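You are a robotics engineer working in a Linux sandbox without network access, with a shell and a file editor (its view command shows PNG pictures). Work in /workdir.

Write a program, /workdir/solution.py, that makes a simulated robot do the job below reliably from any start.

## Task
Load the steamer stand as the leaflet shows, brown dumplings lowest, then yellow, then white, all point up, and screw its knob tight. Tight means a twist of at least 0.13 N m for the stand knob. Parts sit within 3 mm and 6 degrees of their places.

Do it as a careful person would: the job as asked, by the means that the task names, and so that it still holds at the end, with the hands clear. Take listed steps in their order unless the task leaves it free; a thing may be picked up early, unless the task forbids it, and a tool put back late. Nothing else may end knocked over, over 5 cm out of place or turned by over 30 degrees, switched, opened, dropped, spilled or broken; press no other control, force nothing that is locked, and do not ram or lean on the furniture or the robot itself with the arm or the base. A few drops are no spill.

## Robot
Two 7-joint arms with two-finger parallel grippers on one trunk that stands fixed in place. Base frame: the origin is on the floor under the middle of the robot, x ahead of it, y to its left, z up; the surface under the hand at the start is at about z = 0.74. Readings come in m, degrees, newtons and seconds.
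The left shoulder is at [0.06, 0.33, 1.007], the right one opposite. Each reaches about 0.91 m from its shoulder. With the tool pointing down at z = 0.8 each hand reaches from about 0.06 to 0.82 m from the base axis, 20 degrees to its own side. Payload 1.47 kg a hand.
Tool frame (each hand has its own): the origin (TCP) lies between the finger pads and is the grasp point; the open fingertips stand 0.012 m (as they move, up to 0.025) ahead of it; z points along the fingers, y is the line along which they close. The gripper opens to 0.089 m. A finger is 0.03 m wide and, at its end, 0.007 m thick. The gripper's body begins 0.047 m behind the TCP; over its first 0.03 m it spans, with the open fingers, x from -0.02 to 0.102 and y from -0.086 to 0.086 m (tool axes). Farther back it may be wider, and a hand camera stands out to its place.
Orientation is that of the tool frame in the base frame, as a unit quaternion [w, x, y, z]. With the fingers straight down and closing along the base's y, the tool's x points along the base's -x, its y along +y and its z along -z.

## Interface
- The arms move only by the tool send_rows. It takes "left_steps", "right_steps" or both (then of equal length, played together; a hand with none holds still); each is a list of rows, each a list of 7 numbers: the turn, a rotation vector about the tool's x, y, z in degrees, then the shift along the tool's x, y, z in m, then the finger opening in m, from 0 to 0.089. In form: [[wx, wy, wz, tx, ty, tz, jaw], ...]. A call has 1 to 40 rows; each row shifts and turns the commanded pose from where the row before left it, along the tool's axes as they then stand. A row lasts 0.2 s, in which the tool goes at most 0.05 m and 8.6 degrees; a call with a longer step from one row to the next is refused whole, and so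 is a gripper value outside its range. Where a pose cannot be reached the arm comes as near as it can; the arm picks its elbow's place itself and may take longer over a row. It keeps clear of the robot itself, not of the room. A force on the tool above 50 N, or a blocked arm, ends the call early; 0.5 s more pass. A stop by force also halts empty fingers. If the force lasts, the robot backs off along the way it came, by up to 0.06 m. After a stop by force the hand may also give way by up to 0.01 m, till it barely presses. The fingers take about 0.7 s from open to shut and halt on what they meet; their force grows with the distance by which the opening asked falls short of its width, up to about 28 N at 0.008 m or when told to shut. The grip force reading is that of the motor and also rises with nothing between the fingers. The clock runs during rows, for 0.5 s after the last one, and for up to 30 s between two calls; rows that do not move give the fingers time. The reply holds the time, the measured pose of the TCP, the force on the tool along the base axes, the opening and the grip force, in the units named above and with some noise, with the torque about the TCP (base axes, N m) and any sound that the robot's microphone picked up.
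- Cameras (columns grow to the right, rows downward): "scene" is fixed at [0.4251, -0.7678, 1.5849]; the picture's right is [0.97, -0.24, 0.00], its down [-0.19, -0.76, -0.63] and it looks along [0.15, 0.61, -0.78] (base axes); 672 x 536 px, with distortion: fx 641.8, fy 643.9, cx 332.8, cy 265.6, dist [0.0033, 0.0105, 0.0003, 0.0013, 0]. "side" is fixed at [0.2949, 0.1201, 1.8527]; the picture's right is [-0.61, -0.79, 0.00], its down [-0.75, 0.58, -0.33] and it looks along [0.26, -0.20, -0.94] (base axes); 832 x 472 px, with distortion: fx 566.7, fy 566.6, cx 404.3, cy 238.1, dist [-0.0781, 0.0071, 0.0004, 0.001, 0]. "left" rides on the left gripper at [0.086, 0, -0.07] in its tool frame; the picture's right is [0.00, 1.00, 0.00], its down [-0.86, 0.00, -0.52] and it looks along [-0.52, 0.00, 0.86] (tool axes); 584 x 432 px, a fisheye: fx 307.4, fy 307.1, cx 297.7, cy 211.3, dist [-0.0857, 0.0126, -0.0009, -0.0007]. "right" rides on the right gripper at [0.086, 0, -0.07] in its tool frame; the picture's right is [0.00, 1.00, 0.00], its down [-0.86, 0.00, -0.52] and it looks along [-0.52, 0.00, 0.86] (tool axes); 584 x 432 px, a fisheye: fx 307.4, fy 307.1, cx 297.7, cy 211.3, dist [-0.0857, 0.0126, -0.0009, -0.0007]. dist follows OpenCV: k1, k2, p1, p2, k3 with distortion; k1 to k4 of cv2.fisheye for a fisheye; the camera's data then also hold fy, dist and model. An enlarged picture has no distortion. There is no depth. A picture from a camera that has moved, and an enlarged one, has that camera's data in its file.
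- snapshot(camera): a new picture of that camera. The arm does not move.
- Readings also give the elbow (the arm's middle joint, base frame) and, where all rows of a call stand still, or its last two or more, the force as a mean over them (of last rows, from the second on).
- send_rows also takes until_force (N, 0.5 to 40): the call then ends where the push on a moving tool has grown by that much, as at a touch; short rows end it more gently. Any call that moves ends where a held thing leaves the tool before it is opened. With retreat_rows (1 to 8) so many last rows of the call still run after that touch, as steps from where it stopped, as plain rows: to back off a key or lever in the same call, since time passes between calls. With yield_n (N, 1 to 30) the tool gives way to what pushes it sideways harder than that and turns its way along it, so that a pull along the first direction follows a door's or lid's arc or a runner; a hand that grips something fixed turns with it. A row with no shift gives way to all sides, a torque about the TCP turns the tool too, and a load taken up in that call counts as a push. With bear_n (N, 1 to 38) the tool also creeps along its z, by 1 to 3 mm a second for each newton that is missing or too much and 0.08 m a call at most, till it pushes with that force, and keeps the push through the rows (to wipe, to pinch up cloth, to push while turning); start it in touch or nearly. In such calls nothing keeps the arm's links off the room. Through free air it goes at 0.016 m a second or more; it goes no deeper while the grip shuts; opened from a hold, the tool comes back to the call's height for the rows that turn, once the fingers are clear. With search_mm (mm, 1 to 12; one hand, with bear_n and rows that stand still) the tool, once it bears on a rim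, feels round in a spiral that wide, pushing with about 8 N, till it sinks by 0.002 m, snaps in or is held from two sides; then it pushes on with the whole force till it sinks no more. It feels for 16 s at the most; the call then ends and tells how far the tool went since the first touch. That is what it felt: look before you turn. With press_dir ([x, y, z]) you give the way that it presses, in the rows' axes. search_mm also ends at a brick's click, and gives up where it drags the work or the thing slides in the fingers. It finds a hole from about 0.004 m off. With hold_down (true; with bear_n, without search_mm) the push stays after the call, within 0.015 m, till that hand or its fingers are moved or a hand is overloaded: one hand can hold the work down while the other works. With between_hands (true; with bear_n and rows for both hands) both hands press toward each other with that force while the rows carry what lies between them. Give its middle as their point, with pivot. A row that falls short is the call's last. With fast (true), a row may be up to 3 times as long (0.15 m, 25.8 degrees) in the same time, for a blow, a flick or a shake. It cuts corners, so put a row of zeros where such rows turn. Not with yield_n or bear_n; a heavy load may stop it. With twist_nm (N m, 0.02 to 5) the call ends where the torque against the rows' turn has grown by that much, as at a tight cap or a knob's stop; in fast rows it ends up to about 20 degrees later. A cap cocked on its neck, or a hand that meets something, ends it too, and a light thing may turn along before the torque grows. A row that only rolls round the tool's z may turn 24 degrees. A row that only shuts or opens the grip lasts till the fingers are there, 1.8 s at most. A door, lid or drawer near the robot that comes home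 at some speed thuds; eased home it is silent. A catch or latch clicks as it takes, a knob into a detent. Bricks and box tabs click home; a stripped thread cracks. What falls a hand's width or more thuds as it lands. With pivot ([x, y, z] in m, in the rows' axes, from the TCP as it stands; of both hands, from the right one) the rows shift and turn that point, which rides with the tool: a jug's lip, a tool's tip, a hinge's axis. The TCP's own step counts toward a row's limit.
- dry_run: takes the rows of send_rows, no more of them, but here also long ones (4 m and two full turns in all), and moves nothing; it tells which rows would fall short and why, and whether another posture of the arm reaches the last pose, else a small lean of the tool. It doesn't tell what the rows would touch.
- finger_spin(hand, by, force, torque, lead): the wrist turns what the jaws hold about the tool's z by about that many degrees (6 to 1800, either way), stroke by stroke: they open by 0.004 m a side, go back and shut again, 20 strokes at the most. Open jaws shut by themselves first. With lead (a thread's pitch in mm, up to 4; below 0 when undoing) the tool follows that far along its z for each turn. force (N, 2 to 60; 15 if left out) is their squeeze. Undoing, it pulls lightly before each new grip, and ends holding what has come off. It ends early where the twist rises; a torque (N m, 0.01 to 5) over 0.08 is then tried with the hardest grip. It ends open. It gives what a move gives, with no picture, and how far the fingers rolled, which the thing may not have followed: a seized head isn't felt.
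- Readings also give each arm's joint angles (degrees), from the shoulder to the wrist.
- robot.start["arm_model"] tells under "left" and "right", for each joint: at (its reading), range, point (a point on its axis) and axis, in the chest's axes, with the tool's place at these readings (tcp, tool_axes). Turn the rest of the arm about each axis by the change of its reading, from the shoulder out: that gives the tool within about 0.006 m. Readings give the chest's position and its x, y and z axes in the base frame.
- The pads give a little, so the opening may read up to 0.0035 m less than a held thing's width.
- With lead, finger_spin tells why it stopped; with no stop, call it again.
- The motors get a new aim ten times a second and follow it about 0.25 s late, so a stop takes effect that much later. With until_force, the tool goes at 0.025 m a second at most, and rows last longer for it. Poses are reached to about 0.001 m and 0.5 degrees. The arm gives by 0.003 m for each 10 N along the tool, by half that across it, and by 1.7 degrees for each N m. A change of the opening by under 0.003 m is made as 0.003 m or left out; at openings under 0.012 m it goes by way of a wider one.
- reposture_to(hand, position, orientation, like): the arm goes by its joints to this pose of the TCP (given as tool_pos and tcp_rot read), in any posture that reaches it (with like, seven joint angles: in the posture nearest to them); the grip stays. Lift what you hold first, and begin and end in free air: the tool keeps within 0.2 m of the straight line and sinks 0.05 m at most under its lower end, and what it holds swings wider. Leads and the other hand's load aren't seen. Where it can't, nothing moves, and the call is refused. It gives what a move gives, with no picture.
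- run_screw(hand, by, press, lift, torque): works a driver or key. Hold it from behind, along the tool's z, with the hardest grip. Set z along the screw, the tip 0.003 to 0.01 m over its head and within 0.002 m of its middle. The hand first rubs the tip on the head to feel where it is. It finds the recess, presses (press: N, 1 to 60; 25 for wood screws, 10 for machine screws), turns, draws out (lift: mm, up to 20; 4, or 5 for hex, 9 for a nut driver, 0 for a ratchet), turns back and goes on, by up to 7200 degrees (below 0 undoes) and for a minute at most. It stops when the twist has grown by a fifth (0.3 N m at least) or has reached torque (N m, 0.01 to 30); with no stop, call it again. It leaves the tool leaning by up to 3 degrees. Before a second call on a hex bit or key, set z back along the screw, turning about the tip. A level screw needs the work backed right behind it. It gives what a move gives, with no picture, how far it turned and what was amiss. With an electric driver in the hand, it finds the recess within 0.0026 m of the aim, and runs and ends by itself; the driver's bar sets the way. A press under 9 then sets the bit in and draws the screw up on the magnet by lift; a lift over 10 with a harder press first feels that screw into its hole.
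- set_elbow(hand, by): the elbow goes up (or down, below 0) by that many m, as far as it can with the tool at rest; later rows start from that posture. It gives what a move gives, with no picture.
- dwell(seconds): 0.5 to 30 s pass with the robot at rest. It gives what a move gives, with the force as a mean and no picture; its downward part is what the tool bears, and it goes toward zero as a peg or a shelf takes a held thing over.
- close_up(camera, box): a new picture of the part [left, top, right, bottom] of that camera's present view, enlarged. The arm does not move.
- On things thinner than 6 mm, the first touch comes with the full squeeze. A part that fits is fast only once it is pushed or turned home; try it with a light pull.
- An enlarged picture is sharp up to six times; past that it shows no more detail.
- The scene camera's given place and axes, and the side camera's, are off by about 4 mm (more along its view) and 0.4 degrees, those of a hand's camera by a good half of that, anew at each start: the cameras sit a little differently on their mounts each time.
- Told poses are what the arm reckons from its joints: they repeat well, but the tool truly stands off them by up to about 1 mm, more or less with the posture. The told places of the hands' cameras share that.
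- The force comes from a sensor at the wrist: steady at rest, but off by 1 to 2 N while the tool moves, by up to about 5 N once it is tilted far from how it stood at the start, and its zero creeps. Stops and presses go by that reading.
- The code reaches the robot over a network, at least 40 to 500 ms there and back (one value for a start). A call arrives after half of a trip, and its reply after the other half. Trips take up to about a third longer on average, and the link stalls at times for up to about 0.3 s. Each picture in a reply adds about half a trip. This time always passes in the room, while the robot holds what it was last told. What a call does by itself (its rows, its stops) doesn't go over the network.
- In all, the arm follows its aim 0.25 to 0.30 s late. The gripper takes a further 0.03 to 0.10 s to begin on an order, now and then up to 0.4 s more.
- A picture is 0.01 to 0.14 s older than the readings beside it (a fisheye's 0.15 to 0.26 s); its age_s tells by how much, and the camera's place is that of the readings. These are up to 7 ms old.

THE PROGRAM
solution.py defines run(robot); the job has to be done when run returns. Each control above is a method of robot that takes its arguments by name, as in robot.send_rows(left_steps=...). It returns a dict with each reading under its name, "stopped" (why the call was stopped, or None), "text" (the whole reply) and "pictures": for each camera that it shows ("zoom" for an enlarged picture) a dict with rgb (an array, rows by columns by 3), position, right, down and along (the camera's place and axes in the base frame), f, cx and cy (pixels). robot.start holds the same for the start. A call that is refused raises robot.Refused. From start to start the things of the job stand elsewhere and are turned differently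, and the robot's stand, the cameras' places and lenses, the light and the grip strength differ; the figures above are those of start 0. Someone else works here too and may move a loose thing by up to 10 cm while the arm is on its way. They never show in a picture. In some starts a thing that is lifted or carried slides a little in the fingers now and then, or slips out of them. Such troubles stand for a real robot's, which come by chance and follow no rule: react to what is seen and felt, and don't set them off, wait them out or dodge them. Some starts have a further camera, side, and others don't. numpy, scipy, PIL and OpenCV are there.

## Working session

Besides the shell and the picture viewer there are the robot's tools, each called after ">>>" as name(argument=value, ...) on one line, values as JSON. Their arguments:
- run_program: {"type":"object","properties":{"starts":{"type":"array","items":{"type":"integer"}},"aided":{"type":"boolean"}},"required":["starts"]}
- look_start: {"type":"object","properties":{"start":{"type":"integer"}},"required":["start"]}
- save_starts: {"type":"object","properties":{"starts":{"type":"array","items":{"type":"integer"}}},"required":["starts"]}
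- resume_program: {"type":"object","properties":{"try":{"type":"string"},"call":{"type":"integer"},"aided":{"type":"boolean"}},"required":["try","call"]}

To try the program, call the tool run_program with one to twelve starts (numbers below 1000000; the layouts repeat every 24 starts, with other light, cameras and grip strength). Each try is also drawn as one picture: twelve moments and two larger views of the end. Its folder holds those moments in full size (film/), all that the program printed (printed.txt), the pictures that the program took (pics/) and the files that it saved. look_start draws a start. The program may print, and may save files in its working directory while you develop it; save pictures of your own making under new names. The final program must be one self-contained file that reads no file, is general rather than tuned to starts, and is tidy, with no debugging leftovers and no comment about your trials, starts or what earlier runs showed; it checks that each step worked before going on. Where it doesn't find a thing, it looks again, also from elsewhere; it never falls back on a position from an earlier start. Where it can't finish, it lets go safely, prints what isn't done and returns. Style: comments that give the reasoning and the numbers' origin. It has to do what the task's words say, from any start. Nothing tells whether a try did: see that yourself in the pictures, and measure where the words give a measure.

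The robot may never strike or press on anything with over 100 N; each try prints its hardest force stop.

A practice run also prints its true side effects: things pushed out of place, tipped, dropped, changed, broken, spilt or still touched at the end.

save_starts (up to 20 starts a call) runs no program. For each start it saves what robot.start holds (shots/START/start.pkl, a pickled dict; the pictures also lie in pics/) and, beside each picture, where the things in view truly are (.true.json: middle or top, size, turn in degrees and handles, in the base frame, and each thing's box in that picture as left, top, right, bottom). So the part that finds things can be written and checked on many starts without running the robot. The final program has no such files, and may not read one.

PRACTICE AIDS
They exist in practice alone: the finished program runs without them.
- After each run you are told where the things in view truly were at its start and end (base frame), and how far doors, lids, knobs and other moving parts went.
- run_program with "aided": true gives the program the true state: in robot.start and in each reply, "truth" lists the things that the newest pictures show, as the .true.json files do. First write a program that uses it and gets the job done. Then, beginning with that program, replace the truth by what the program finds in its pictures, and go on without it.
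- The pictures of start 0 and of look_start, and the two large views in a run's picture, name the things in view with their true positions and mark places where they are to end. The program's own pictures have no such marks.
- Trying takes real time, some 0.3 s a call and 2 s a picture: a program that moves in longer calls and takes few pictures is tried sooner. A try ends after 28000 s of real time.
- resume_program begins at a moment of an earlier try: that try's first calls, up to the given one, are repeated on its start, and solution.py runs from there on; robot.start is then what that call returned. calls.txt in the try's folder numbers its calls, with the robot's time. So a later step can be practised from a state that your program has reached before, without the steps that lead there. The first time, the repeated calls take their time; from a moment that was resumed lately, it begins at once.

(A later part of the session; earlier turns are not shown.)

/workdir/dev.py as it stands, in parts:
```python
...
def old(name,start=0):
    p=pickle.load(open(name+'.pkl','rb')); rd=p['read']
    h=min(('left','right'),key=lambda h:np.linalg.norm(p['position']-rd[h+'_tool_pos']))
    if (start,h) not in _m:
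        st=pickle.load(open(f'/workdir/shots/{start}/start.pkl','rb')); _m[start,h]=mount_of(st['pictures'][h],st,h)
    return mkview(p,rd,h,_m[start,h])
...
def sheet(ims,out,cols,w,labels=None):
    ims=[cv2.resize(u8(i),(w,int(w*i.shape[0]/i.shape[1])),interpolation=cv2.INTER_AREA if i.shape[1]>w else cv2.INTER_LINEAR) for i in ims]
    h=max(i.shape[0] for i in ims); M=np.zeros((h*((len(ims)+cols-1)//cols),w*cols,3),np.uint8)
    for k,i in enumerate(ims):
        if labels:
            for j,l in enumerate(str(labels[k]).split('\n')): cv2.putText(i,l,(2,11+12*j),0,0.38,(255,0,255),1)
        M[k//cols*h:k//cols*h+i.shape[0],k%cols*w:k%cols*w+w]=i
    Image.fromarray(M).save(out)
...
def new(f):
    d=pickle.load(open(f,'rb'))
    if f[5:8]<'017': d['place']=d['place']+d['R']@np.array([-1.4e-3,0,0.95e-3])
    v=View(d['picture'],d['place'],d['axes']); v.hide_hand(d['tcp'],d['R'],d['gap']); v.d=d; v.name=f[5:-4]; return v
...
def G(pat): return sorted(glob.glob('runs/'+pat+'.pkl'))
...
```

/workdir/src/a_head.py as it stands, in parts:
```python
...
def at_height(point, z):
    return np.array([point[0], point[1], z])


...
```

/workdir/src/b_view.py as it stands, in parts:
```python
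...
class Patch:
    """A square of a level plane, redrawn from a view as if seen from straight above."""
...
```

```bash
cd /workdir && cat src/c_find.py src/d_arm.py exp/log.py exp/c1.py dev.py
```

```text
# A plate's twelve steam holes lie in three diamonds between the cups; as complex numbers,
# for a cup in the direction 0 (radii and angles measured in pictures from above).
HOLES = np.array([radius * MM * np.exp(1j * np.radians(group + side))
                  for group in (60, 180, 300) for radius, side in ((34, 0), (56, 0), (46, -9), (46, 9))])


def find_holes(patch):
    """The dark dots of a steam hole's size, 4.5 mm, as complex numbers."""
    grey = patch.rgb.mean(2)
    inside = patch.gather(grey, patch.band(0, 1.3 * MM)[0])
    around = patch.gather(grey, patch.band(3.2 * MM, 3.6 * MM)[0])
    score = patch.roundness(2.25 * MM, least=0.9) * (inside < 0.92 * around)
    return np.array([complex(*point[:2]) for point, _ in patch.peaks(score, 0.4, 2 * MM)[:200]])


def find_plates(patch, slack=1.5 * MM):
    """The plates whose faces lie about in the patch's plane, as (middle, bearing of a cup,
    seen holes, their places in HOLES). The shiny outline misleads; the holes never do."""
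    dots, plates = find_holes(patch), []
    while len(dots) >= 6:
        span = dots[None, :] - dots[:, None]
        best = (0,)
        for inner, outer in zip(*np.nonzero(abs(abs(span) - 22 * MM) < 2 * MM)):
            pose = span[inner, outer] / (HOLES[1] - HOLES[0])
            pose /= abs(pose)
            middle = (dots[inner] + dots[outer] - pose * (HOLES[0] + HOLES[1])) / 2
            for reach in (5 * slack, 2 * slack, slack):
                off = abs(middle + pose * HOLES[:, None] - dots)
                hits = off.min(1) < reach
                seen, model = dots[off.argmin(1)[hits]], HOLES[hits]
                if len(seen) < 5:
                    break
                pose = np.vdot(model - model.mean(), seen) / np.sum(abs(model - model.mean()) ** 2)
                middle = seen.mean() - pose * model.mean()
            if len(seen) > best[0] and abs(abs(pose) - 1) < 0.06:
                best = (len(seen), middle, pose, seen, model)
        if best[0] < 6:
            break
        _, middle, pose, seen, model = best
        plates.append((np.array([middle.real, middle.imag, patch.middle[2]]),
                       np.degrees(np.angle(pose)), seen, model))
        dots = dots[abs(dots - middle) > 0.062]
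    return plates


class Stuck(Exception):
    """The job cannot go on."""


class Mishap(Exception):
    """A step went wrong in a way that another look and another try may mend."""


class Arm:
    """One arm with its gripper and camera."""

    def __init__(self, robot, side):
        self.robot, self.side = robot, side
        self.note(robot.start)
        self.shoulder = np.add(robot.start["arm_model"][side]["point"][0], robot.start["chest position"])
        self.aim = (self.tcp, self.axes)    # the commanded pose, from which rows go on
        self.jaw = min(self.gap, OPEN)
        self.mount = None

    def note(self, reply):
        w, x, y, z = reply[self.side + "_tcp_rot"]
        self.axes = Rotation.from_quat([x, y, z, w]).as_matrix()
        self.tcp = np.array(reply[self.side + "_tool_pos"])
        self.force = np.array(reply[self.side + "_wrist_force"])
        self.torque = np.array(reply[self.side + "_wrist_torque"])
        self.gap = reply[self.side + "_finger_gap"]
        self.squeeze = reply[self.side + "_finger_force"]
        self.joints = reply[self.side + "_joint angles"]
        self.reply = reply
        return reply

    def send(self, rows, **limits):
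        """Plays rows; tells whether they all ran."""
        for first in range(0, len(rows), 40):
            steps = [[float(value) for value in row] for row in rows[first:first + 40]]
            if self.note(self.robot.send_rows(**{self.side + "_steps": steps}, **limits))["stopped"]:
                return False
        return True

    def move(self, *poses, step=0.04, **limits):
        """Goes straight from pose to pose (TCP, axes); tells whether it went all the way."""
        rows, (tcp, axes) = [], self.aim
        for goal, goal_axes in poses:
            spin = turn_between(axes, goal_axes)
            count = int(max(np.linalg.norm(goal - tcp) / step, np.linalg.norm(spin) / 8) + 1)
            for k in range(count):
                shift = (axes @ turn(spin * k / count)).T @ (goal - tcp) / count
                rows.append([*spin / count, *shift, self.jaw])
            tcp, axes = goal, goal_axes
        done = self.send(rows, **limits) and np.linalg.norm(self.tcp - tcp) < 0.008
        # The joints have about 0.7 mm of play, so a full correction overshoots: only half
        # of what is missed is put down to the aim, and made good by the next move.
        share = 0.5 if done else 1
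        self.aim = (tcp + share * (self.tcp - tcp), axes @ turn(share * turn_between(axes, self.axes)))
        return done

    def grip(self, jaw):
        self.jaw = jaw
        self.send([[0, 0, 0, 0, 0, 0, jaw]])

    def reposture(self, tcp, axes):
        x, y, z, w = Rotation.from_matrix(axes).as_quat()
        self.note(self.robot.reposture_to(hand=self.side, position=[float(v) for v in tcp],
                                          orientation=[float(v) for v in (w, x, y, z)],
                                          like=[0, -10, 0, 150, 0, -10, 0]))
        self.aim = (self.tcp, self.axes)

    def calibrate(self, picture):
        """Fits the camera's mount to a picture of the open fingers; tells whether it could."""
        self.lens, self.mount_axes = picture, self.axes.T @ camera_axes(picture)
        told = self.axes.T @ (picture["position"] - self.tcp)
        self.mount = fit_mount(View(picture, told, self.mount_axes), self.gap)
        return self.mount is not None

    def look(self, point, half):
        """An enlarged view of what lies within about half of point."""
        wide = View(self.lens, self.tcp + self.axes @ self.mount, self.axes @ self.mount_axes)
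        size = self.lens["rgb"].shape[1::-1]
        reach = np.clip(self.lens["f"] * np.arctan(half / np.linalg.norm(point - wide.place)), 40, 200)
        middle = np.clip(wide.pixels(point), reach, np.array(size) - reach)
        box = [int(v) for v in (*middle - reach, *middle + reach)]
        picture = self.robot.close_up(camera=self.side, box=box)["pictures"]["zoom"]
        self.axes = camera_axes(picture) @ self.mount_axes.T    # finer than the quaternion
        view = View(picture, self.tcp + self.axes @ self.mount, camera_axes(picture))
        view.hide_hand(self.tcp, self.axes, self.gap)
        return view

import pickle as _pk, sys as _sys
_N=[0]; _TAG=['']
_look=Arm.look
def _logged(self,point,half):
    rb=self.robot
    class Spy:
        def close_up(s,**k):
            r=rb.close_up(**k); self.truth=r.get('truth',[]); return r
    self.robot=Spy(); v=_look(self,point,half); self.robot=rb; _N[0]+=1
    tag=_TAG[0] or _sys._getframe(1).f_code.co_name
    rd={k:x for k,x in self.reply.items() if k not in('pictures','text')}
    _pk.dump(dict(picture=v.picture,place=v.place,axes=v.axes,tcp=self.tcp,R=self.axes,gap=self.gap,read=rd,truth=self.truth,point=point,half=half,side=self.side,mount=self.mount),open('v%03d_%s.pkl'%(_N[0],tag),'wb'))
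    return v
Arm.look=_logged
OPEN=0.089
def pose_for(G,az,gap,lean=45):
    R=tool_axes(az,lean); return np.array(G)-R@[-0.015,0,finger_reach(gap)],R
def run(robot):
    L,Rr=Arm(robot,'left'),Arm(robot,'right'); T={}
    def look(a,P,half,tag):
        _TAG[0]=tag; a.look(np.array(P,float),half)
        for t in a.truth: T[t['name'],tuple(np.round(t['centre'],2))]=t
    for a in(L,Rr): a.calibrate(robot.start['pictures'][a.side])
    for a,y in((L,.33),(Rr,-.33)): a.reposture([.5,y,1.02],tool_axes(0,30))
    for a,spots in((Rr,[(.49,-.36),(.49,-.12),(.7,-.12),(.7,-.36)]),(L,[(.49,.36),(.49,.12),(.7,.12),(.7,.36)])):
        for x,y in spots:
            R=tool_axes(0,30); ok=a.move((np.array([x,y,1.11])-R@a.mount,R))
            look(a,[x+.08,y,.75],.18,'survey')
        a.move((np.array([.5,a.shoulder[1],1.0]),R))
    get=lambda n:[np.array(t['centre']) for k,t in T.items() if n in k[0]]
    az=lambda a,P:bearing(P-a.shoulder)
    st=get('steamer stand')[0]
    def hover(a,P,z,half,tag,jaw,da=0):
        a.jaw=jaw; p,R=pose_for(at_height(P,z),az(a,P)+da,.03)
        ok=a.move((at_height(a.tcp,.97),a.aim[1]),(at_height(p,.97),R),(p,R))
        if not ok: print(tag,a.reply['stopped'],a.reply['text'][-300:])
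        look(a,at_height(P,.755),half,tag)
    for P in get('plate')[:2]: hover(L,P,.83,.09,'plate',.089)
    hover(L,st,.935,.1,'stand',.089); hover(L,st,.918,.1,'stand2',.05); look(L,at_height(st,.899),.02,'tip')
    L.move((at_height(L.tcp,1.0),L.aim[1]),(np.array([.5,.33,1.0]),tool_axes(0,30)))
    for c in('brown','yellow','white'):
        D=sorted(get(c),key=lambda P:-P[0])
        for P in D[:2 if c=='brown' else 1]: hover(Rr,P,.795,.065,c,.07,25*(P[0]<.55))
    hover(Rr,get('sleeve')[0],.795,.065,'sleeve',.07,45)
    Rr.move((at_height(Rr.tcp,1.0),Rr.aim[1]))
import pickle,glob,sys
from PIL import Image
for f in ['a_head','b_view','c_find']:
    try: exec(open(f'/workdir/src/{f}.py').read())
    except FileNotFoundError: pass
def q2R(q): return Rotation.from_quat([q[1],q[2],q[3],q[0]]).as_matrix()
def mount_of(pic,rd,h):
    R=q2R(rd[h+'_tcp_rot']); M=R.T@camera_axes(pic); told=R.T@(pic['position']-rd[h+'_tool_pos'])
    return fit_mount(View(pic,told,M),rd[h+'_finger_gap']),M,told
def mkview(pic,rd,h,mt):
    A=camera_axes(pic); R=A@mt[1].T; t=np.array(rd[h+'_tool_pos'])
    v=View(pic,t+R@mt[0],A); v.hide_hand(t,R,rd[h+'_finger_gap']); v.read=rd; v.R=R; v.t=t; return v
_m={}
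def old(name,start=0):
    p=pickle.load(open(name+'.pkl','rb')); rd=p['read']
    h=min(('left','right'),key=lambda h:np.linalg.norm(p['position']-rd[h+'_tool_pos']))
    if (start,h) not in _m:
        st=pickle.load(open(f'/workdir/shots/{start}/start.pkl','rb')); _m[start,h]=mount_of(st['pictures'][h],st,h)
    return mkview(p,rd,h,_m[start,h])
def u8(a,lo=None,hi=None):
    a=np.asarray(a,float)
    if a.ndim==2: a=np.repeat(((a-(lo if lo is not None else a.min()))/((hi if hi is not None else a.max())-(lo if lo is not None else a.min())))[...,None]*255,3,2)
    return np.clip(a,0,255).astype(np.uint8)
def sheet(ims,out,cols,w,labels=None):
    ims=[cv2.resize(u8(i),(w,int(w*i.shape[0]/i.shape[1])),interpolation=cv2.INTER_AREA if i.shape[1]>w else cv2.INTER_LINEAR) for i in ims]
    h=max(i.shape[0] for i in ims); M=np.zeros((h*((len(ims)+cols-1)//cols),w*cols,3),np.uint8)
    for k,i in enumerate(ims):
        if labels:
            for j,l in enumerate(str(labels[k]).split('\n')): cv2.putText(i,l,(2,11+12*j),0,0.38,(255,0,255),1)
        M[k//cols*h:k//cols*h+i.shape[0],k%cols*w:k%cols*w+w]=i
    Image.fromarray(M).save(out)
np.set_printoptions(precision=4,suppress=True,linewidth=200)
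def new(f):
    d=pickle.load(open(f,'rb'))
    if f[5:8]<'017': d['place']=d['place']+d['R']@np.array([-1.4e-3,0,0.95e-3])
    v=View(d['picture'],d['place'],d['axes']); v.hide_hand(d['tcp'],d['R'],d['gap']); v.d=d; v.name=f[5:-4]; return v
def truth(v,n): return [t for t in v.d['truth'] if n in t['name']]
def G(pat): return sorted(glob.glob('runs/'+pat+'.pkl'))
def scatter(groups,xl,yl,xr,yr,S=520):
    im=np.full((S,S,3),255,np.uint8); f=lambda x,y:(int((x-xr[0])/(xr[1]-xr[0])*S),int(S-(y-yr[0])/(yr[1]-yr[0])*S))
    for x in np.linspace(*xr,11): cv2.line(im,f(x,yr[0]),f(x,yr[1]),(225,225,225)); cv2.putText(im,'%.2g'%round(x,3),(f(x,0)[0],S-4),0,.35,(0,0,0))
    for y in np.linspace(*yr,11): cv2.line(im,f(xr[0],y),f(xr[1],y),(225,225,225)); cv2.putText(im,'%.2g'%round(y,3),(0,f(0,y)[1]),0,.35,(0,0,0))
    for X,Y,col,m in groups:
        for x,y in zip(X,Y): cv2.drawMarker(im,f(x,y),col,cv2.MARKER_TILTED_CROSS,7) if m else cv2.circle(im,f(x,y),2,col,-1)
    cv2.putText(im,f'x:{xl} y:{yl}',(40,14),0,.5,(255,0,0)); return im
```

```bash
cd /workdir && cat exp/e5.py; echo ------; cat exp/e8.py; echo -----; cat lib0.py; echo ----; cat t6.py; ls runs runs/016_start0; nproc; free -g
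```

```text
def run(robot):
    b=Bot2(robot); T=robot.start
    st=np.array(things(T,'stand')[0]['centre']); st[2]=0.74
    b.rep('right',[0.55,-0.33,1.0],top(0),[0,-10,0,150,0,-10,0])
    b.rep('left',[0.55,0.33,1.0],top(0),[0,-10,0,150,0,-10,0])
    b.snap('right','s0'); b.snap('left','s1')
    tip=st+0.159*U
    az=lambda P,y: np.degrees(np.arctan2(P[1]-y,P[0]-0.06))
    phR=az(st,-0.33); phL=az(st,0.33)
    near=phR+180
    plates=things(T,'plate'); sleeves=things(T,'sleeve')
    def thread(h,R,below,zseat,name):
        hov=tcp_for(tip+(below+0.005)*U,R,0.016)
        b.go(h,hov+0.02*U,R,quiet=True); b.fine(h,hov,R,step=0.01)
        b.zoom_at(h,tip,160,name+'_w'); b.zoom_at(h,tip,48,name+'_b')
        end=tcp_for(np.r_[st[:2],zseat+below],R,0.016)
        r=b.go(h,b.cmd[h][0]+(end[2]-0.004-hov[2])*U,R,step=0.005,until_force=3); print('seat err',b.meas(h)[0]-end)
        b.grip(h,0.026); p=b.cmd[h][0]
        b.go(h,p-0.03*R[:,2]+0.01*U,quiet=True); b.go(h,np.r_[(p-0.06*R[:,2])[:2],0.97],quiet=True)
    for lv,col in enumerate(['brown','yellow','white']):
        t=plates[lv]; cup=t['yaw']+90
        d=(near-cup+60)%120-60
        R1=top(phL/2-d/2); R2=top(phL/2+d/2); print('plate',d)
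        P=np.r_[t['centre'][:2],0.758]; p=tcp_for(P,R1,0.016)
        b.go('left',tcp_for(tip+0.018*U,R2,0.016)+0.02*U,R2,jaw=0.05,quiet=True);b.fine('left',tcp_for(tip+0.018*U,R2,0.016),R2); b.zoom_at('left',tip,48,f'tip{lv}')
        b.go('left',p+0.19*U,R1,quiet=True);b.go('left',p+0.07*U,R1,jaw=0.08); b.zoom_at('left',P,140,f'p{lv}')
        b.go('left',p+0.01*U,R1,jaw=0.03,quiet=True); b.fine('left',p,R1,step=0.01)
        b.grip('left',0.0); b.go('left',p+0.02*U,step=0.01,quiet=True); b.go('left',p+0.19*U,quiet=True)
        thread('left',R2,0.014,0.754+0.044*lv,f'p{lv}')
        b.go('left',[0.5,0.3,1.0],top(0),quiet=True)
        face=0.766+0.044*lv
        for i,(t,ca,ps) in enumerate(zip(things(T,col),[near+120,near-120,near],[phR+55,phR-55,phR])):
            if i<2: ca=phR+(-60 if i==0 else 60)
            P=np.array(t['centre']); P[2]=t['foot_top_z'][0]+0.004
            R=top(az(P,-0.33)+(25 if P[0]<0.55 else 0)); p=tcp_for(P,R,0.029,-0.002)
            b.go('right',np.r_[p[:2],0.95],R,jaw=0.06,quiet=True); b.go('right',p+0.045*U,R); b.zoom_at('right',P+0.01*U,110,f'd{lv}{i}_a')
            b.go('right',p+0.005*U,R,jaw=0.044,quiet=True); b.fine('right',p,R,step=0.005)
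            b.grip('right',0.027); b.go('right',p+0.02*U,step=0.01,quiet=True); b.go('right',np.r_[p[:2],0.95],quiet=True)
            R=top(ps); C=st+0.0375*hdir(ca); C[2]=face+0.001; p=tcp_for(C,R,0.029,-0.002)
            b.go('right',np.r_[p[:2],0.95],R); b.go('right',p+0.02*U,R,step=0.02,until_force=4); b.zoom_at('right',C,150,f'd{lv}{i}_h')
            b.fine('right',p,R,step=0.005,until_force=3)
            b.grip('right',0.036); b.go('right',p+0.035*U,step=0.02,quiet=True); b.zoom_at('right',C,150,f'd{lv}{i}_z')
            print('  ->',[(np.round((np.array(x['centre'])-C)*1e3,1),x['tilt']) for x in things(b.r.snapshot(camera='right'),col) if np.linalg.norm(np.array(x['centre'])-C)<0.035])
            b.go('right',np.r_[p[:2],0.95],quiet=True)
        t=sleeves[lv]; P=np.r_[t['centre'][:2],0.744+0.012]; R=top(45); p=tcp_for(P,R,0.016)
        b.go('right',tcp_for(tip+0.018*U,top(phR),0.016)+0.02*U,top(phR),jaw=0.05,quiet=True);b.fine('right',tcp_for(tip+0.018*U,top(phR),0.016)); b.zoom_at('right',tip,48,f'tipr{lv}'); b.zoom_at('right',np.r_[st[:2],face],100,f'full{lv}')
        b.go('right',np.r_[p[:2],0.95],R,jaw=0.05,quiet=True); b.go('right',p+0.03*U,R); b.zoom_at('right',P+0.01*U,60,f'sl{lv}')
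        b.go('right',p+0.005*U,R,jaw=0.03,quiet=True); b.fine('right',p,R,step=0.005)
        b.grip('right',0.0); b.go('right',p+0.02*U,step=0.01,quiet=True); b.go('right',np.r_[p[:2],0.96],quiet=True)
        thread('right',top(phR),0.012,0.776+0.044*lv,f'sl{lv}')
        b.go('right',[0.5,-0.3,1.0],top(0),quiet=True)
    b.go('right',tcp_for([0.645,-0.445,0.80],top(0),0.03),top(0),jaw=0.07); b.zoom_at('right',[0.645,-0.445,0.765],110,'knob')
------
def run(robot):
    b=Bot2(robot); T=robot.start
    st=np.array([0.645,-0.067,0.74]); tip=st+0.159*U
    def show(h,tag):
        r=b.last; print(tag,r['time_s'],r['stopped'] and r['stopped'][:70],r[h+'_tool_pos'],'F',r[h+'_wrist_force'],'M',r[h+'_wrist_torque'],r[h+'_finger_gap'],r[h+'_finger_force'],'j7',r[h+'_joint angles'][6])
    def tr(): print([(t['name'],t['centre'],t['yaw'],t['tilt']) for t in robot.snapshot(camera='right')['truth'] if 'stand' in t['name']])
    K=np.array([0.641,-0.452,0.744+0.009]); R=top(0); p=tcp_for(K,R,0.03)
    b.go('right',p+0.01*U,R,jaw=0.046); b.fine('right',p,R); b.grip('right',0.0); b.zoom_at('right',K+0.015*U,60,'k0')
    b.go('right',p+0.02*U,step=0.01); b.go('right',np.r_[p[:2],0.96]); R=top(24)
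    hov=tcp_for(tip+0.014*U,R,0.03); b.go('right',hov+0.02*U,R); b.fine('right',hov); b.zoom_at('right',tip,100,'k1')
    b.go('right',hov-0.02*U,step=0.003,until_force=6); show('right','touch'); print('bottom',b.meas('right')[0][2]-hov[2]+0.904); tr()
    b.grip('right',0.044); tr(); b.go('right',hov+0.04*U); b.zoom_at('right',tip,60,'k2'); tr()
    h='right'; R=top(24,0); P=np.r_[st[:2],0.915]
    b.go(h,P+0.05*U,R); b.fine(h,P,R); show(h,'at')
    def roll(deg,dz,rate,**kw):
        n=int(np.ceil(abs(deg)/rate)); b.last=robot.send_rows(**{h+'_steps':[[0,0,deg/n,0,0,dz/n,b.jaw[h]]]*n},**kw)
        p,R=b.cmd[h]; b.cmd[h]=(p+dz*R[:,2],R@rz(deg)) if not b.last['stopped'] else b.meas(h)
    for k in range(12):
        j=b.last[h+'_joint angles'][6]; roll(-150-j,0,24); show(h,'back')
        b.grip(h,0.0); b.go(h,b.cmd[h][0]-0.003*U,quiet=True); show(h,'press')
        j=b.last[h+'_joint angles'][6]; roll(150-j,0.0008,20,twist_nm=0.08); show(h,'turn'); tr()
        if b.last['stopped']:
            for i in range(5):
                b.go(h,b.cmd[h][0]-(15-b.last[h+'_wrist_force'][2])*0.0003*U,quiet=True); show(h,'press')
                roll(20,0,2,twist_nm=0.06); show(h,'tight'); tr()
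                if b.last[h+'_wrist_torque'][2]>0.22: break
            break
        b.go(h,b.cmd[h][0]+0.003*U,quiet=True); b.grip(h,0.042); show(h,'open')
    b.go(h,b.meas(h)[0]+0.003*U,quiet=True); b.grip(h,0.045); show(h,'open'); b.go(h,P+0.05*U); tr()
-----
import numpy as np, pickle, time
from PIL import Image
from scipy.spatial.transform import Rotation as Rot
def q2R(q): return Rot.from_quat([q[1],q[2],q[3],q[0]]).as_matrix()
def R2q(R):
    q=Rot.from_matrix(R).as_quat(); return [float(q[3]),float(q[0]),float(q[1]),float(q[2])]
def rz(d): return Rot.from_euler('z',d,degrees=True).as_matrix()
def ry(d): return Rot.from_euler('y',d,degrees=True).as_matrix()
def rx(d): return Rot.from_euler('x',d,degrees=True).as_matrix()
DOWN=np.diag([-1.,1,-1])
def ori(yaw=0,tilt=0):
    # tilt>0: fingers point forward (away from camera side), camera goes down; tilt<0: camera goes up/over
    return rz(yaw)@ry(-tilt)@DOWN
class Bot:
    def __init__(s,robot):
        s.r=robot; s.last=robot.start; s.n=0; s.P0={c:robot.start['pictures'].get(c) or robot.snapshot(camera=c)['pictures'][c] for c in('left','right','scene')}
        s.jaw={h:min(0.089,s.last[h+'_finger_gap']) for h in('left','right')}
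    def pose(s,h): return np.array(s.last[h+'_tool_pos']),q2R(s.last[h+'_tcp_rot'])
    def rows(s,h,way,jaw=None,step=0.04,turn=8):
        p,R=s.pose(h); rows=[]
        if jaw is not None: s.jaw[h]=jaw
        for p1,R1 in way:
            p1=np.array(p1,float); R1=R if R1 is None else R1
            w=Rot.from_matrix(R.T@R1).as_rotvec()
            n=int(max(1,np.ceil(np.linalg.norm(p1-p)/step),np.ceil(np.degrees(np.linalg.norm(w))/turn)))
            d=(p1-p)/n; dR=Rot.from_rotvec(w/n).as_matrix()
            for i in range(n):
                rows.append([*map(float,np.degrees(w/n)),*map(float,R.T@d),float(s.jaw[h])]); R=R@dR
            p=p1
        return rows
    def send(s,h,rows,**kw):
        for i in range(0,len(rows),40):
            s.last=s.r.send_rows(**{h+'_steps':rows[i:i+40]},**kw)
            if s.last['stopped']: print('STOP',s.last['stopped']); break
        return s.last
    def go(s,h,p,R=None,jaw=None,step=0.04,turn=8,**kw):
        r=s.send(h,s.rows(h,[(p,R)],jaw,step,turn),**kw)
        pp,RR=s.pose(h)
        print('go',h,np.round(p,4),'err mm',np.round((pp-p)*1e3,1),'deg',None if R is None else np.round(np.degrees(Rot.from_matrix(RR@R.T).as_rotvec()),2),'F',r[h+'_wrist_force'],'gap',r[h+'_finger_gap'],r[h+'_finger_force'],'q',r[h+'_joint angles'],list(r.get('pictures',{})))
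        return r
    def grip(s,h,w,n=1):
        s.jaw[h]=w; r=s.send(h,[[0,0,0,0,0,0,w]]*n)
        print('grip',h,w,r[h+'_finger_gap'],r[h+'_finger_force'],r[h+'_wrist_force']); return r
    def save(s,pic,name):
        Image.fromarray(pic['rgb']).save(name+'.png'); pickle.dump({**{k:v for k,v in pic.items()},'read':{k:v for k,v in s.last.items() if k not in('pictures','text')}},open(name+'.pkl','wb'))
    def snap(s,cam,name):
        r=s.r.snapshot(camera=cam); pic=r['pictures'][cam]; s.save(pic,name); return pic
    def zoom(s,cam,box,name):
        r=s.r.close_up(camera=cam,box=[int(round(b)) for b in box]); pic=r['pictures']['zoom']; s.save(pic,name); return pic
    def cam(s,h):
        pic=dict(s.P0[h]); p,R=s.pose(h)
        pic['position']=p+R@np.array([0.086,0,-0.07]); pic['right']=R@[0,1.,0]; pic['down']=R@[-.8555,0,-.5178]; pic['along']=R@[-.5178,0,.8555]
        return pic
    def zoom_at(s,cam,P,half,name):
        pic=s.cam(cam) if cam in('left','right') else s.P0[cam]
        u,v=proj(pic,P); H,W=pic['rgb'].shape[:2]
        return s.zoom(cam,[max(0,u-half),max(0,v-half*H/W),min(W,u+half),min(H,v+half*H/W)],name)
def proj(pic,P):
    d=np.asarray(P,float)-pic['position']; x=d@pic['right']; y=d@pic['down']; z=d@pic['along']
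    m=pic.get('model')
    if m=='fisheye':
        r=np.hypot(x,y); t=np.arctan2(r,z); k=pic['dist']; td=t*(1+k[0]*t**2+k[1]*t**4+k[2]*t**6+k[3]*t**8); a=x/np.maximum(r,1e-12)*td; b=y/np.maximum(r,1e-12)*td
    else:
        a=x/z;b=y/z
        if m=='radial':
            k=pic['dist']; r2=a*a+b*b; g=1+k[0]*r2+k[1]*r2*r2+k[4]*r2**3
            a,b=a*g+2*k[2]*a*b+k[3]*(r2+2*a*a),b*g+k[2]*(r2+2*b*b)+2*k[3]*a*b
    return np.stack([pic['f']*a+pic['cx'],pic.get('fy',pic['f'])*b+pic['cy']],-1)
def things(r,name): return [t for t in r.get('truth',[]) if name in t['name']]
class Kin:
    def __init__(s,start,h):
        m=start['arm_model'][h]; s.at=np.array(m['at']); s.rng=np.array(m['range']); C=np.array(start['chest position'])
        s.pt=np.array(m['point'])+C; s.ax=np.array(m['axis']); s.ax/=np.linalg.norm(s.ax,axis=1)[:,None]
        s.p0=np.array(m['tcp'])+C; s.R0=np.array(m['tool_axes']).T
    def fk(s,q):
        R=np.eye(3); t=np.zeros(3); P=[];A=[]
        Rs=Rot.from_rotvec(s.ax*np.radians(q-s.at)[:,None]).as_matrix()
        for i in range(7):
            P.append(R@s.pt[i]+t); A.append(R@s.ax[i])
            t=t+R@(s.pt[i]-Rs[i]@s.pt[i]); R=R@Rs[i]
        return R@s.p0+t,R@s.R0,np.array(P),np.array(A)
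    def ik(s,p,R,q0):
        q=np.array(q0,float)
        for it in range(100):
            pp,RR,P,A=s.fk(q); e=np.r_[p-pp,0.3*Rot.from_matrix(R@RR.T).as_rotvec()]
            if np.linalg.norm(e)<1e-4: return q
            J=np.vstack([np.cross(A,pp-P).T,0.3*A.T])
            dq=np.degrees(J.T@np.linalg.solve(J@J.T+1e-4*np.eye(6),e)); dq*=min(1,15/np.abs(dq).max())
            q=np.clip(q+dq,s.rng[:,0]+3,s.rng[:,1]-3)
        return None
def rep(b,h,p,R,like):
    b.last=b.r.reposture_to(hand=h,position=list(map(float,p)),orientation=R2q(R),like=list(map(float,like)))
    print('rep',h,b.last['stopped'],b.last[h+'_tool_pos'],b.last[h+'_joint angles'],b.last['time_s'])
def top(psi,th=45): return ori(psi+180,-th)
def ztip(g): return 0.012-0.04204+np.sqrt(.055**2-((g-.018)/2)**2)
def tcp_for(P,R,g,c=0.0):
    "P: point on the part's axis at the level of the pad's low corner; c: corner ahead of axis"
    f=R[:,2].copy(); f[2]=0; f/=np.linalg.norm(f)
    return np.asarray(P)+c*f-R@np.array([-0.015,0,ztip(g)])
U=np.array([0,0,1.])
def hdir(a): return np.array([np.cos(np.radians(a)),np.sin(np.radians(a)),0])
class Bot2(Bot):
    def __init__(s,robot):
        super().__init__(robot); s.cmd={h:Bot.pose(s,h) for h in('left','right')}
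    def meas(s,h): return Bot.pose(s,h)
    def rows2(s,h,way,jaw,step,turn):
        s.pose=lambda h:s.cmd[h]; r=s.rows(h,way,jaw,step,turn); del s.pose; return r
    def go(s,h,p,R=None,jaw=None,step=0.04,turn=8,quiet=False,**kw):
        R=s.cmd[h][1] if R is None else R; p=np.array(p,float)
        r=s.send(h,s.rows2(h,[(p,R)],jaw,step,turn),**kw); pp,RR=s.meas(h)
        s.cmd[h]=(p,R)
        if r['stopped']: s.cmd[h]=(pp,R)
        if np.linalg.norm(pp-p)>0.004 and not r['stopped']: print('SHORT',r['text'][-400:]); s.cmd[h]=(pp,RR)
        if not quiet: print('go',h[0],np.round(p,4),'e',np.round((pp-p)*1e3,1),np.round(np.degrees(Rot.from_matrix(RR@R.T).as_rotvec()),1),'F',r[h+'_wrist_force'],'g',r[h+'_finger_gap'],r[h+'_finger_force'],'q',[int(x) for x in r[h+'_joint angles']])
        return r
    def fine(s,h,p,R=None,**kw):
        s.go(h,p,R,**kw)
        for i in range(3):
            e=p-s.meas(h)[0]
            if np.linalg.norm(e)<0.0003: break
            s.go(h,s.cmd[h][0]+e,quiet=True); print('   fine',np.round((s.meas(h)[0]-p)*1e3,1))
    def rep(s,h,p,R,like):
        rep(s,h,p,R,like); s.cmd[h]=(np.array(p),R)
----
from dev import *
rows=[]
for f in G('01[56]*/v*'):
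    v=new(f)
    if v.d['side']!='right' or 'start4/v00' in f: continue
    p=Patch(v,at_height(v.d['point'],.754),.24 if 'survey' in f else .08,1250)
    ang=heading(np.arange(0,360,7.5))
    S=p.roundness(.015,.017)
    for c,s in p.peaks(S,.2,.012):
        P=c+np.arange(0,28,.5)[:,None,None]*MM*ang
        rgb=v.sample(P); fr=v.sample(P,v.free)
        if fr[:36].mean()<.9: continue
        T=[t for t in v.d['truth'] if apart(t['centre'],c)<(.008 if 'plate' not in t['name'] and 'stand' not in t['name'] else .07)]
        lab=T[0]['name'].split()[0] if T else 'none'
        ins=np.log(np.median(rgb[4:22].reshape(-1,3),0)+5); out=np.log(np.median(rgb[42:].reshape(-1,3),0)+5)
        rows.append((lab,s,ins[0]-ins[1],ins[1]-ins[2],ins.mean()-out.mean(),ins.mean(),'survey' in f,v.name,c))

ims=[]
for i,j,xl,yl,xr,yr in((1,2,'R/G','G/B',(-1,1),(-.8,1.7)),(0,3,'round','rel',(0,1),(-2,1.5)),(1,4,'R/G','lum',(-1,1),(2,6))):
    g=[]
    for lab,col in dict(none=(0,200,220),steamer=(255,0,255),brown=(150,60,30),yellow=(230,190,0),white=(0,0,0),spacer=(0,0,255)).items():
        for sv in(True,False):
            R=np.array([r[1:6] for r in rows if r[0]==lab and r[6]==sv]).reshape(-1,5); g.append((R[:,i],R[:,j],col,not sv))
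    ims.append(scatter(g,xl,yl,xr,yr))
sheet(ims,'m1.png',3,520)
runs:
001_start0
004_start0
005_start0
006_start0
007_start0
008_start0
009_start0
010_start0
011_start0
012_start0
013_start0
014_start1
014_start4
015_start4
016_start0
016_start26
016_start3
016_start32
016_start33
016_start35
016_start37
016_start38
016_start5
016_start6

runs/016_start0:
calls.txt
film
film.png
pics
printed.txt
solution.py
v001_survey.pkl
v002_survey.pkl
v003_survey.pkl
v004_survey.pkl
v005_survey.pkl
v006_survey.pkl
v007_survey.pkl
v008_survey.pkl
v009_plate.pkl
v010_plate.pkl
v011_stand.pkl
v012_stand2.pkl
v013_tip.pkl
v014_brown.pkl
v015_brown.pkl
v016_yellow.pkl
v017_white.pkl
v018_sleeve.pkl
2
               total        used        free      shared  buff/cache   available
Mem:               3           0           3           0           0           3
Swap:              0           0           0
```

View /workdir/start0/pics/000_scene.png

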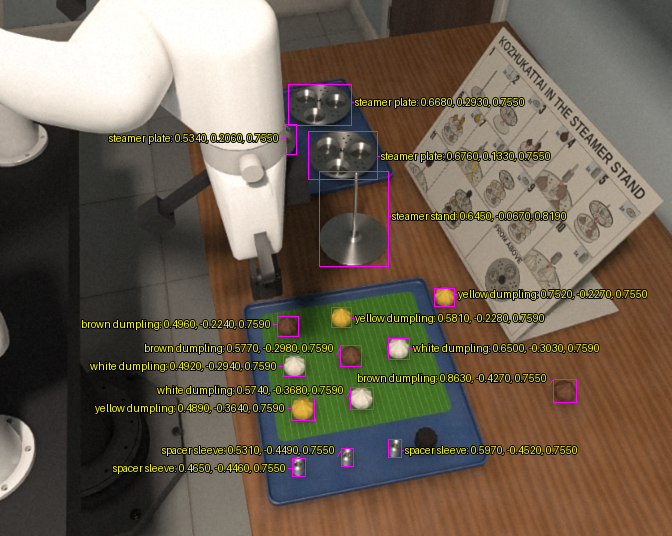

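```bash
cd /workdir && cat > t7.py <<'E'
from dev import *
ims=[];lab=[]
for s in (0,33):
  for f in G(f'016_start{s}/v00[1-8]*'):
    v=new(f); p=Patch(v,at_height(v.d['point'],.754),.24,900); ims.append((p.rgb*(0.4+0.6*p.free[...,None]))[::-1]); lab.append(v.name)
sheet(ims,'m1.png',4,420,lab)
ims=[];lab=[]
for s in (0,33,5):
  for f in G(f'016_start{s}/v01[1-8]*'):
    v=new(f); ims.append(v.rgb); lab.append(v.name)
sheet(ims,'m2.png',6,300,lab)
E
python3 t7.py
```

```text
(no output)
```

View /workdir/m1.png

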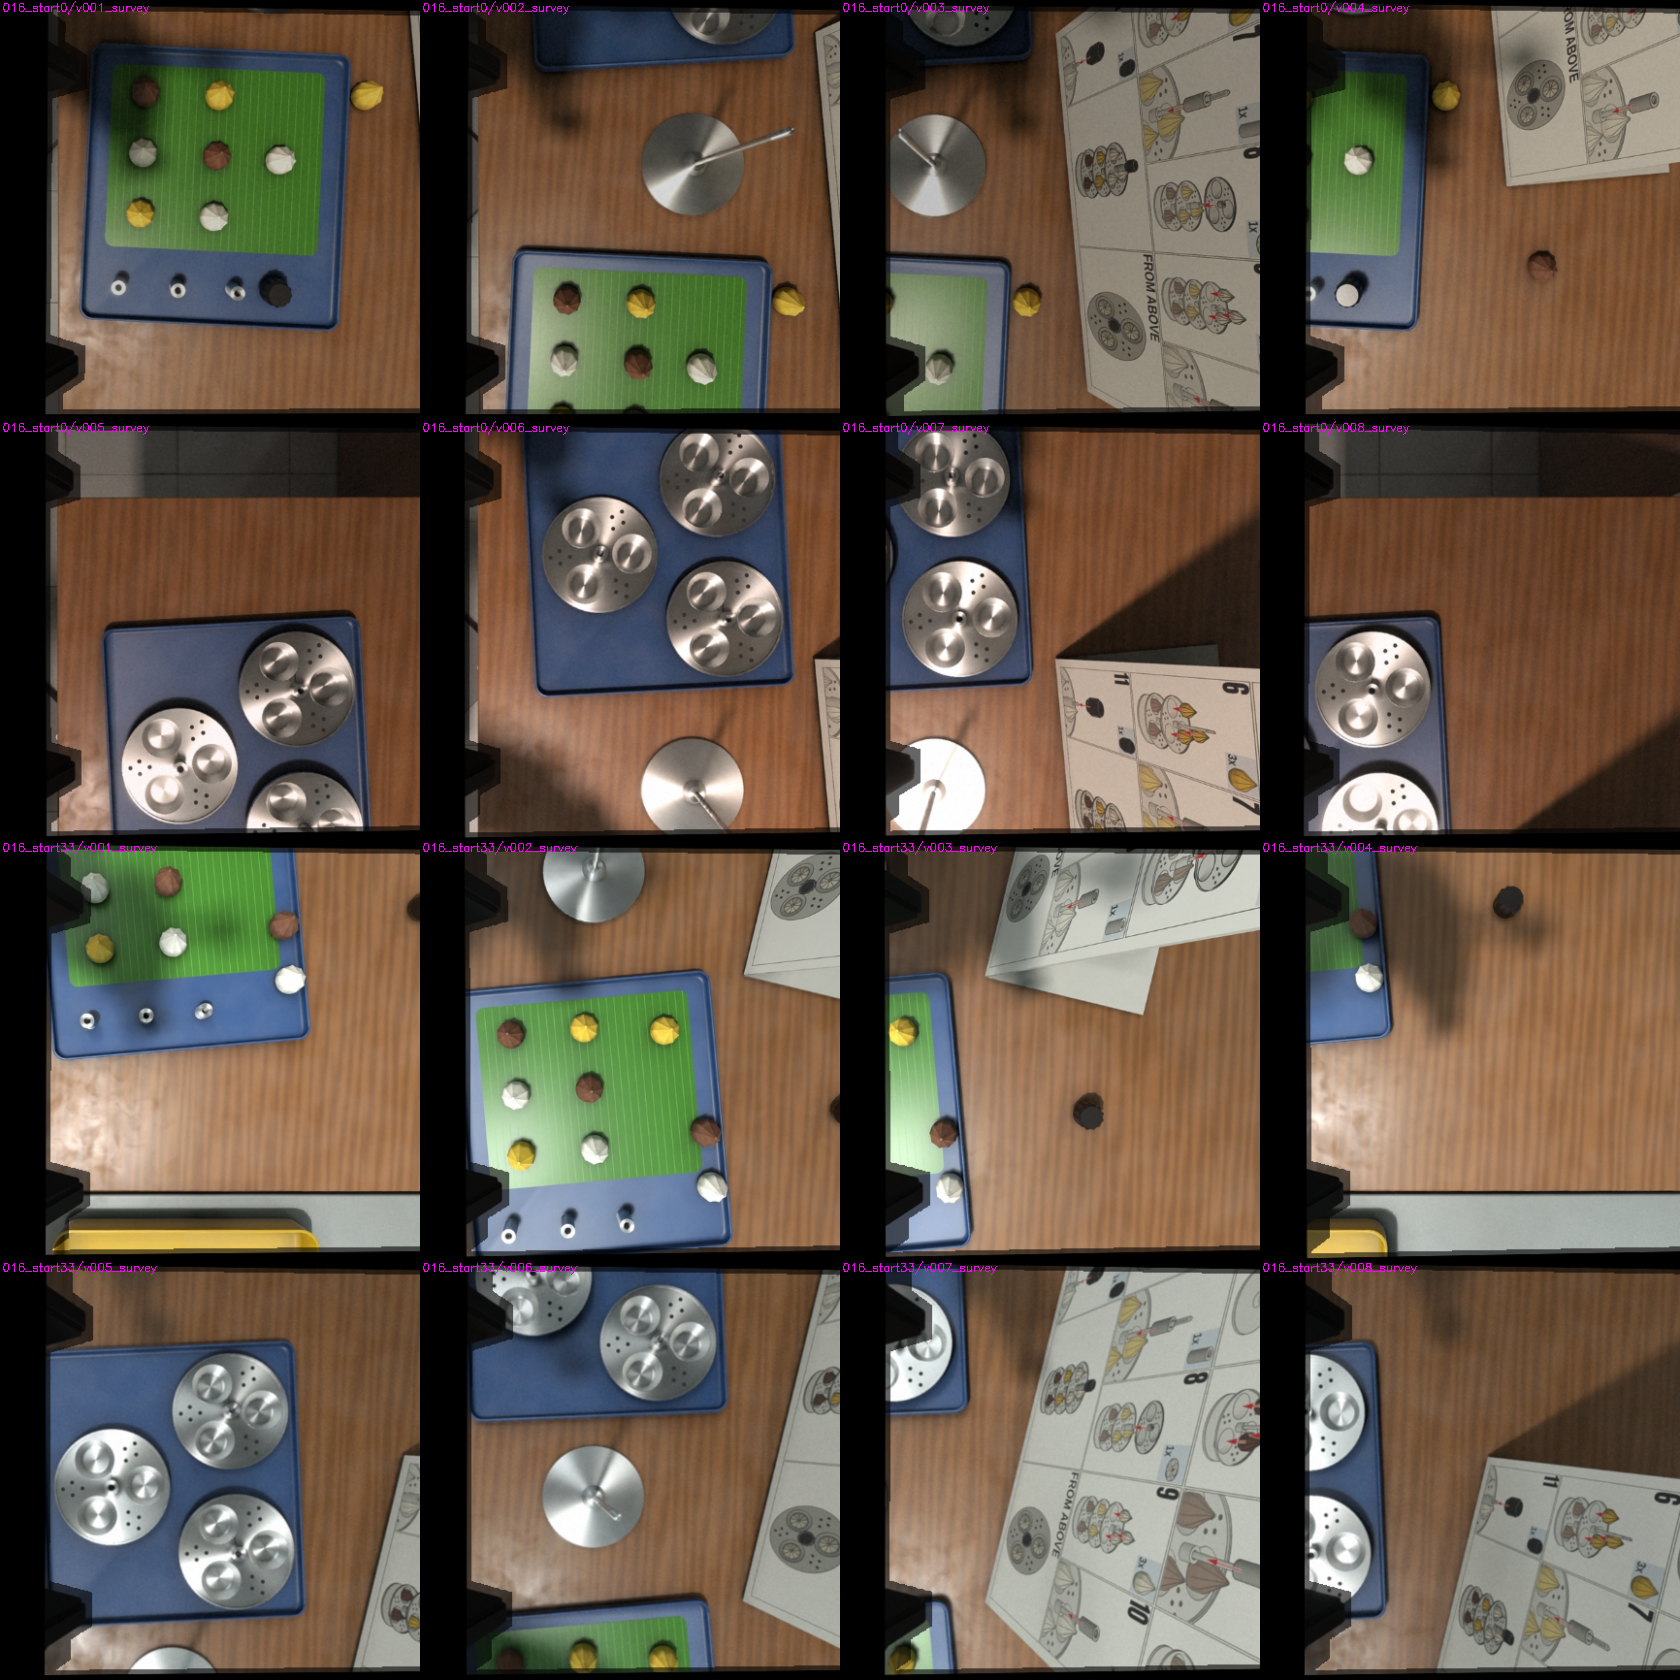

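View /workdir/m2.png

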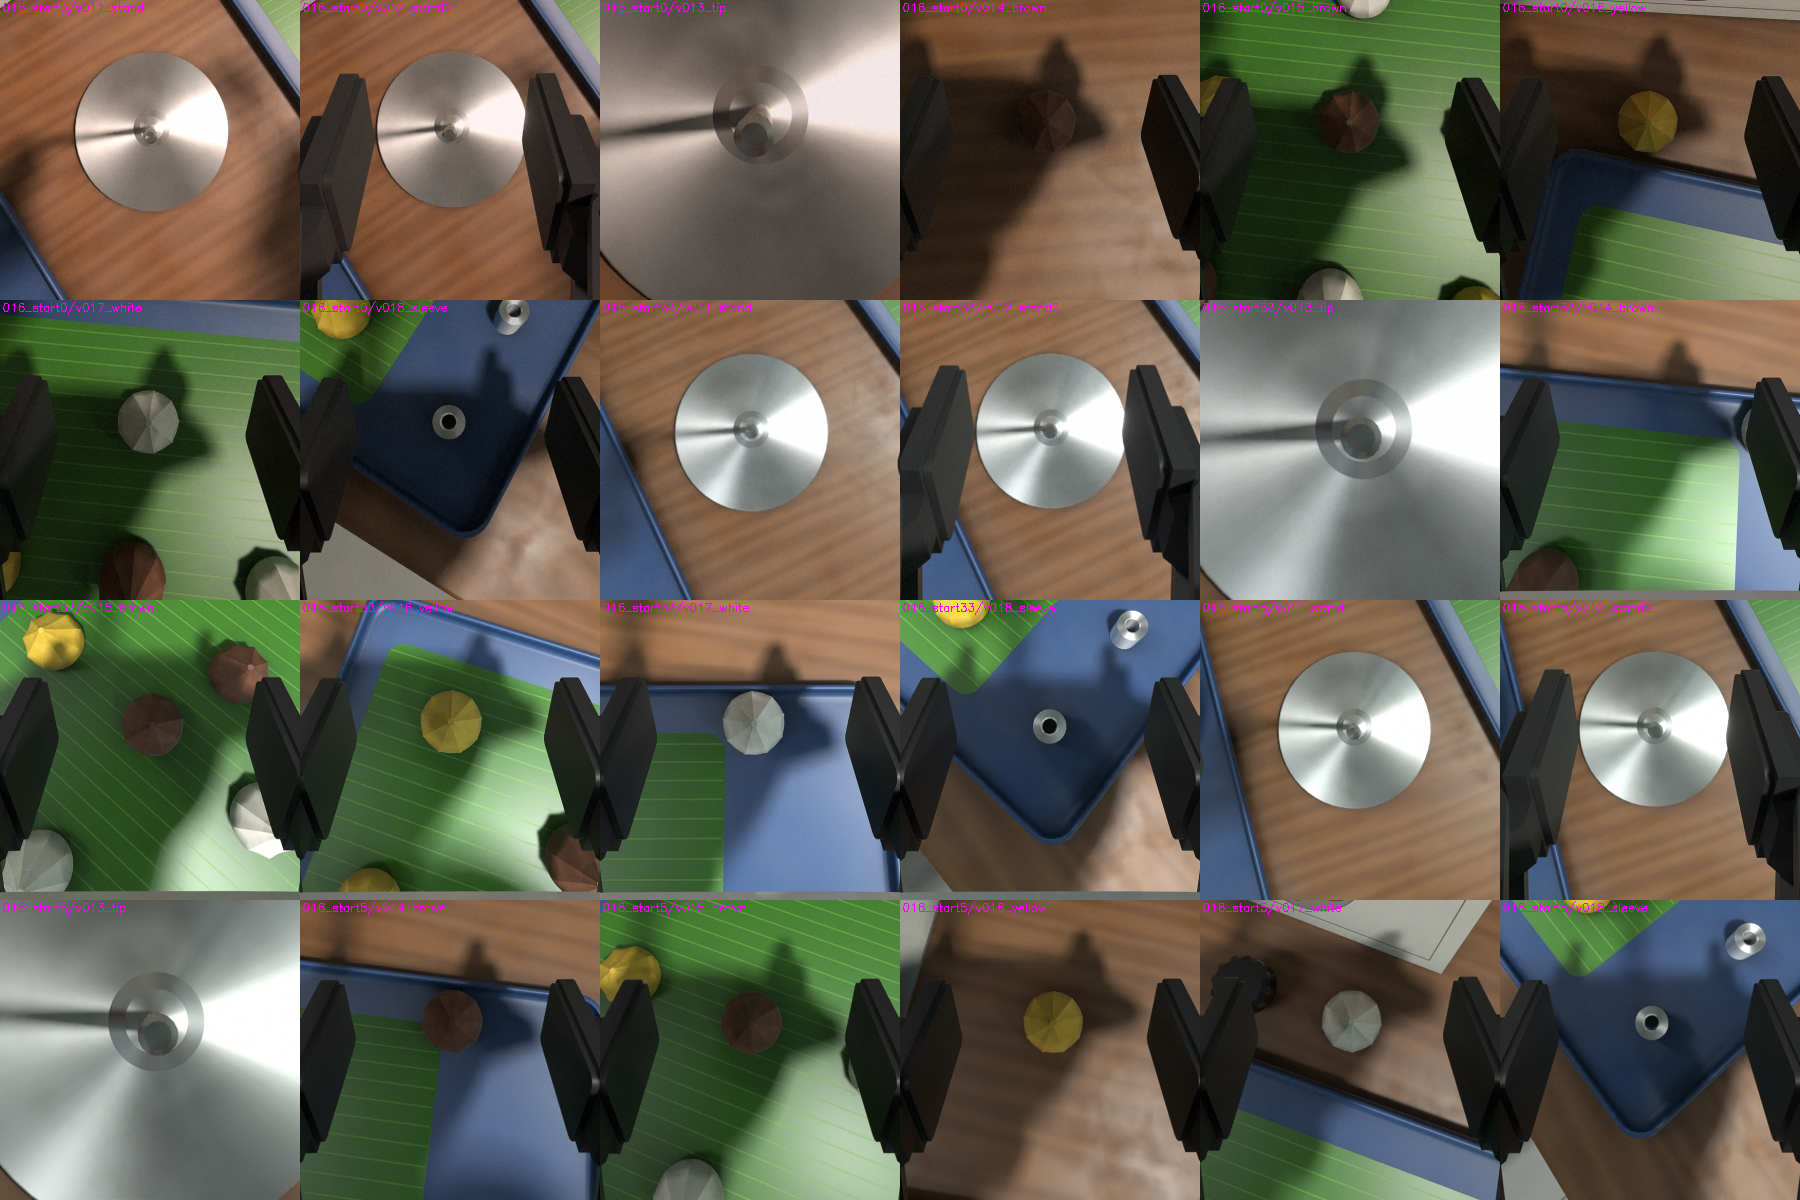

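```bash
cd /workdir && ls runs/007_start0/*.pkl | sed 's/.*\///' | tr '\n' ' '; cat > t7.py <<'E'
from dev import *
ims=[];lab=[]
for n in 'tip0 tip1 tip2 tipr0 tipr1 tipr2 p0_w p1_w p2_w sl0_w sl1_w sl2_w p0_b p1_b p2_b sl0_b sl1_b sl2_b d00_h d01_h d02_h d00_z d01_z full2'.split():
    v=old('runs/007_start0/'+n); ims.append(v.rgb); lab.append(n)
for n in 'k0 k1 k2'.split():
    v=old('runs/011_start0/'+n); ims.append(v.rgb); lab.append(n)
v=old('runs/007_start0/knob'); ims.append(v.rgb); lab.append('knob')
sheet(ims,'m2.png',6,320,lab)
E
python3 t7.py
```

```text
d00_a.pkl d00_h.pkl d00_z.pkl d01_a.pkl d01_h.pkl d01_z.pkl d02_a.pkl d02_h.pkl d02_z.pkl d10_a.pkl d10_h.pkl d10_z.pkl d11_a.pkl d11_h.pkl d11_z.pkl d12_a.pkl d12_h.pkl d12_z.pkl d20_a.pkl d20_h.pkl d20_z.pkl d21_a.pkl d21_h.pkl d21_z.pkl d22_a.pkl d22_h.pkl d22_z.pkl full0.pkl full1.pkl full2.pkl knob.pkl p0.pkl p0_b.pkl p0_w.pkl p1.pkl p1_b.pkl p1_w.pkl p2.pkl p2_b.pkl p2_w.pkl s0.pkl s1.pkl sl0.pkl sl0_b.pkl sl0_w.pkl sl1.pkl sl1_b.pkl sl1_w.pkl sl2.pkl sl2_b.pkl sl2_w.pkl tip0.pkl tip1.pkl tip2.pkl tipr0.pkl tipr1.pkl tipr2.pkl 
```

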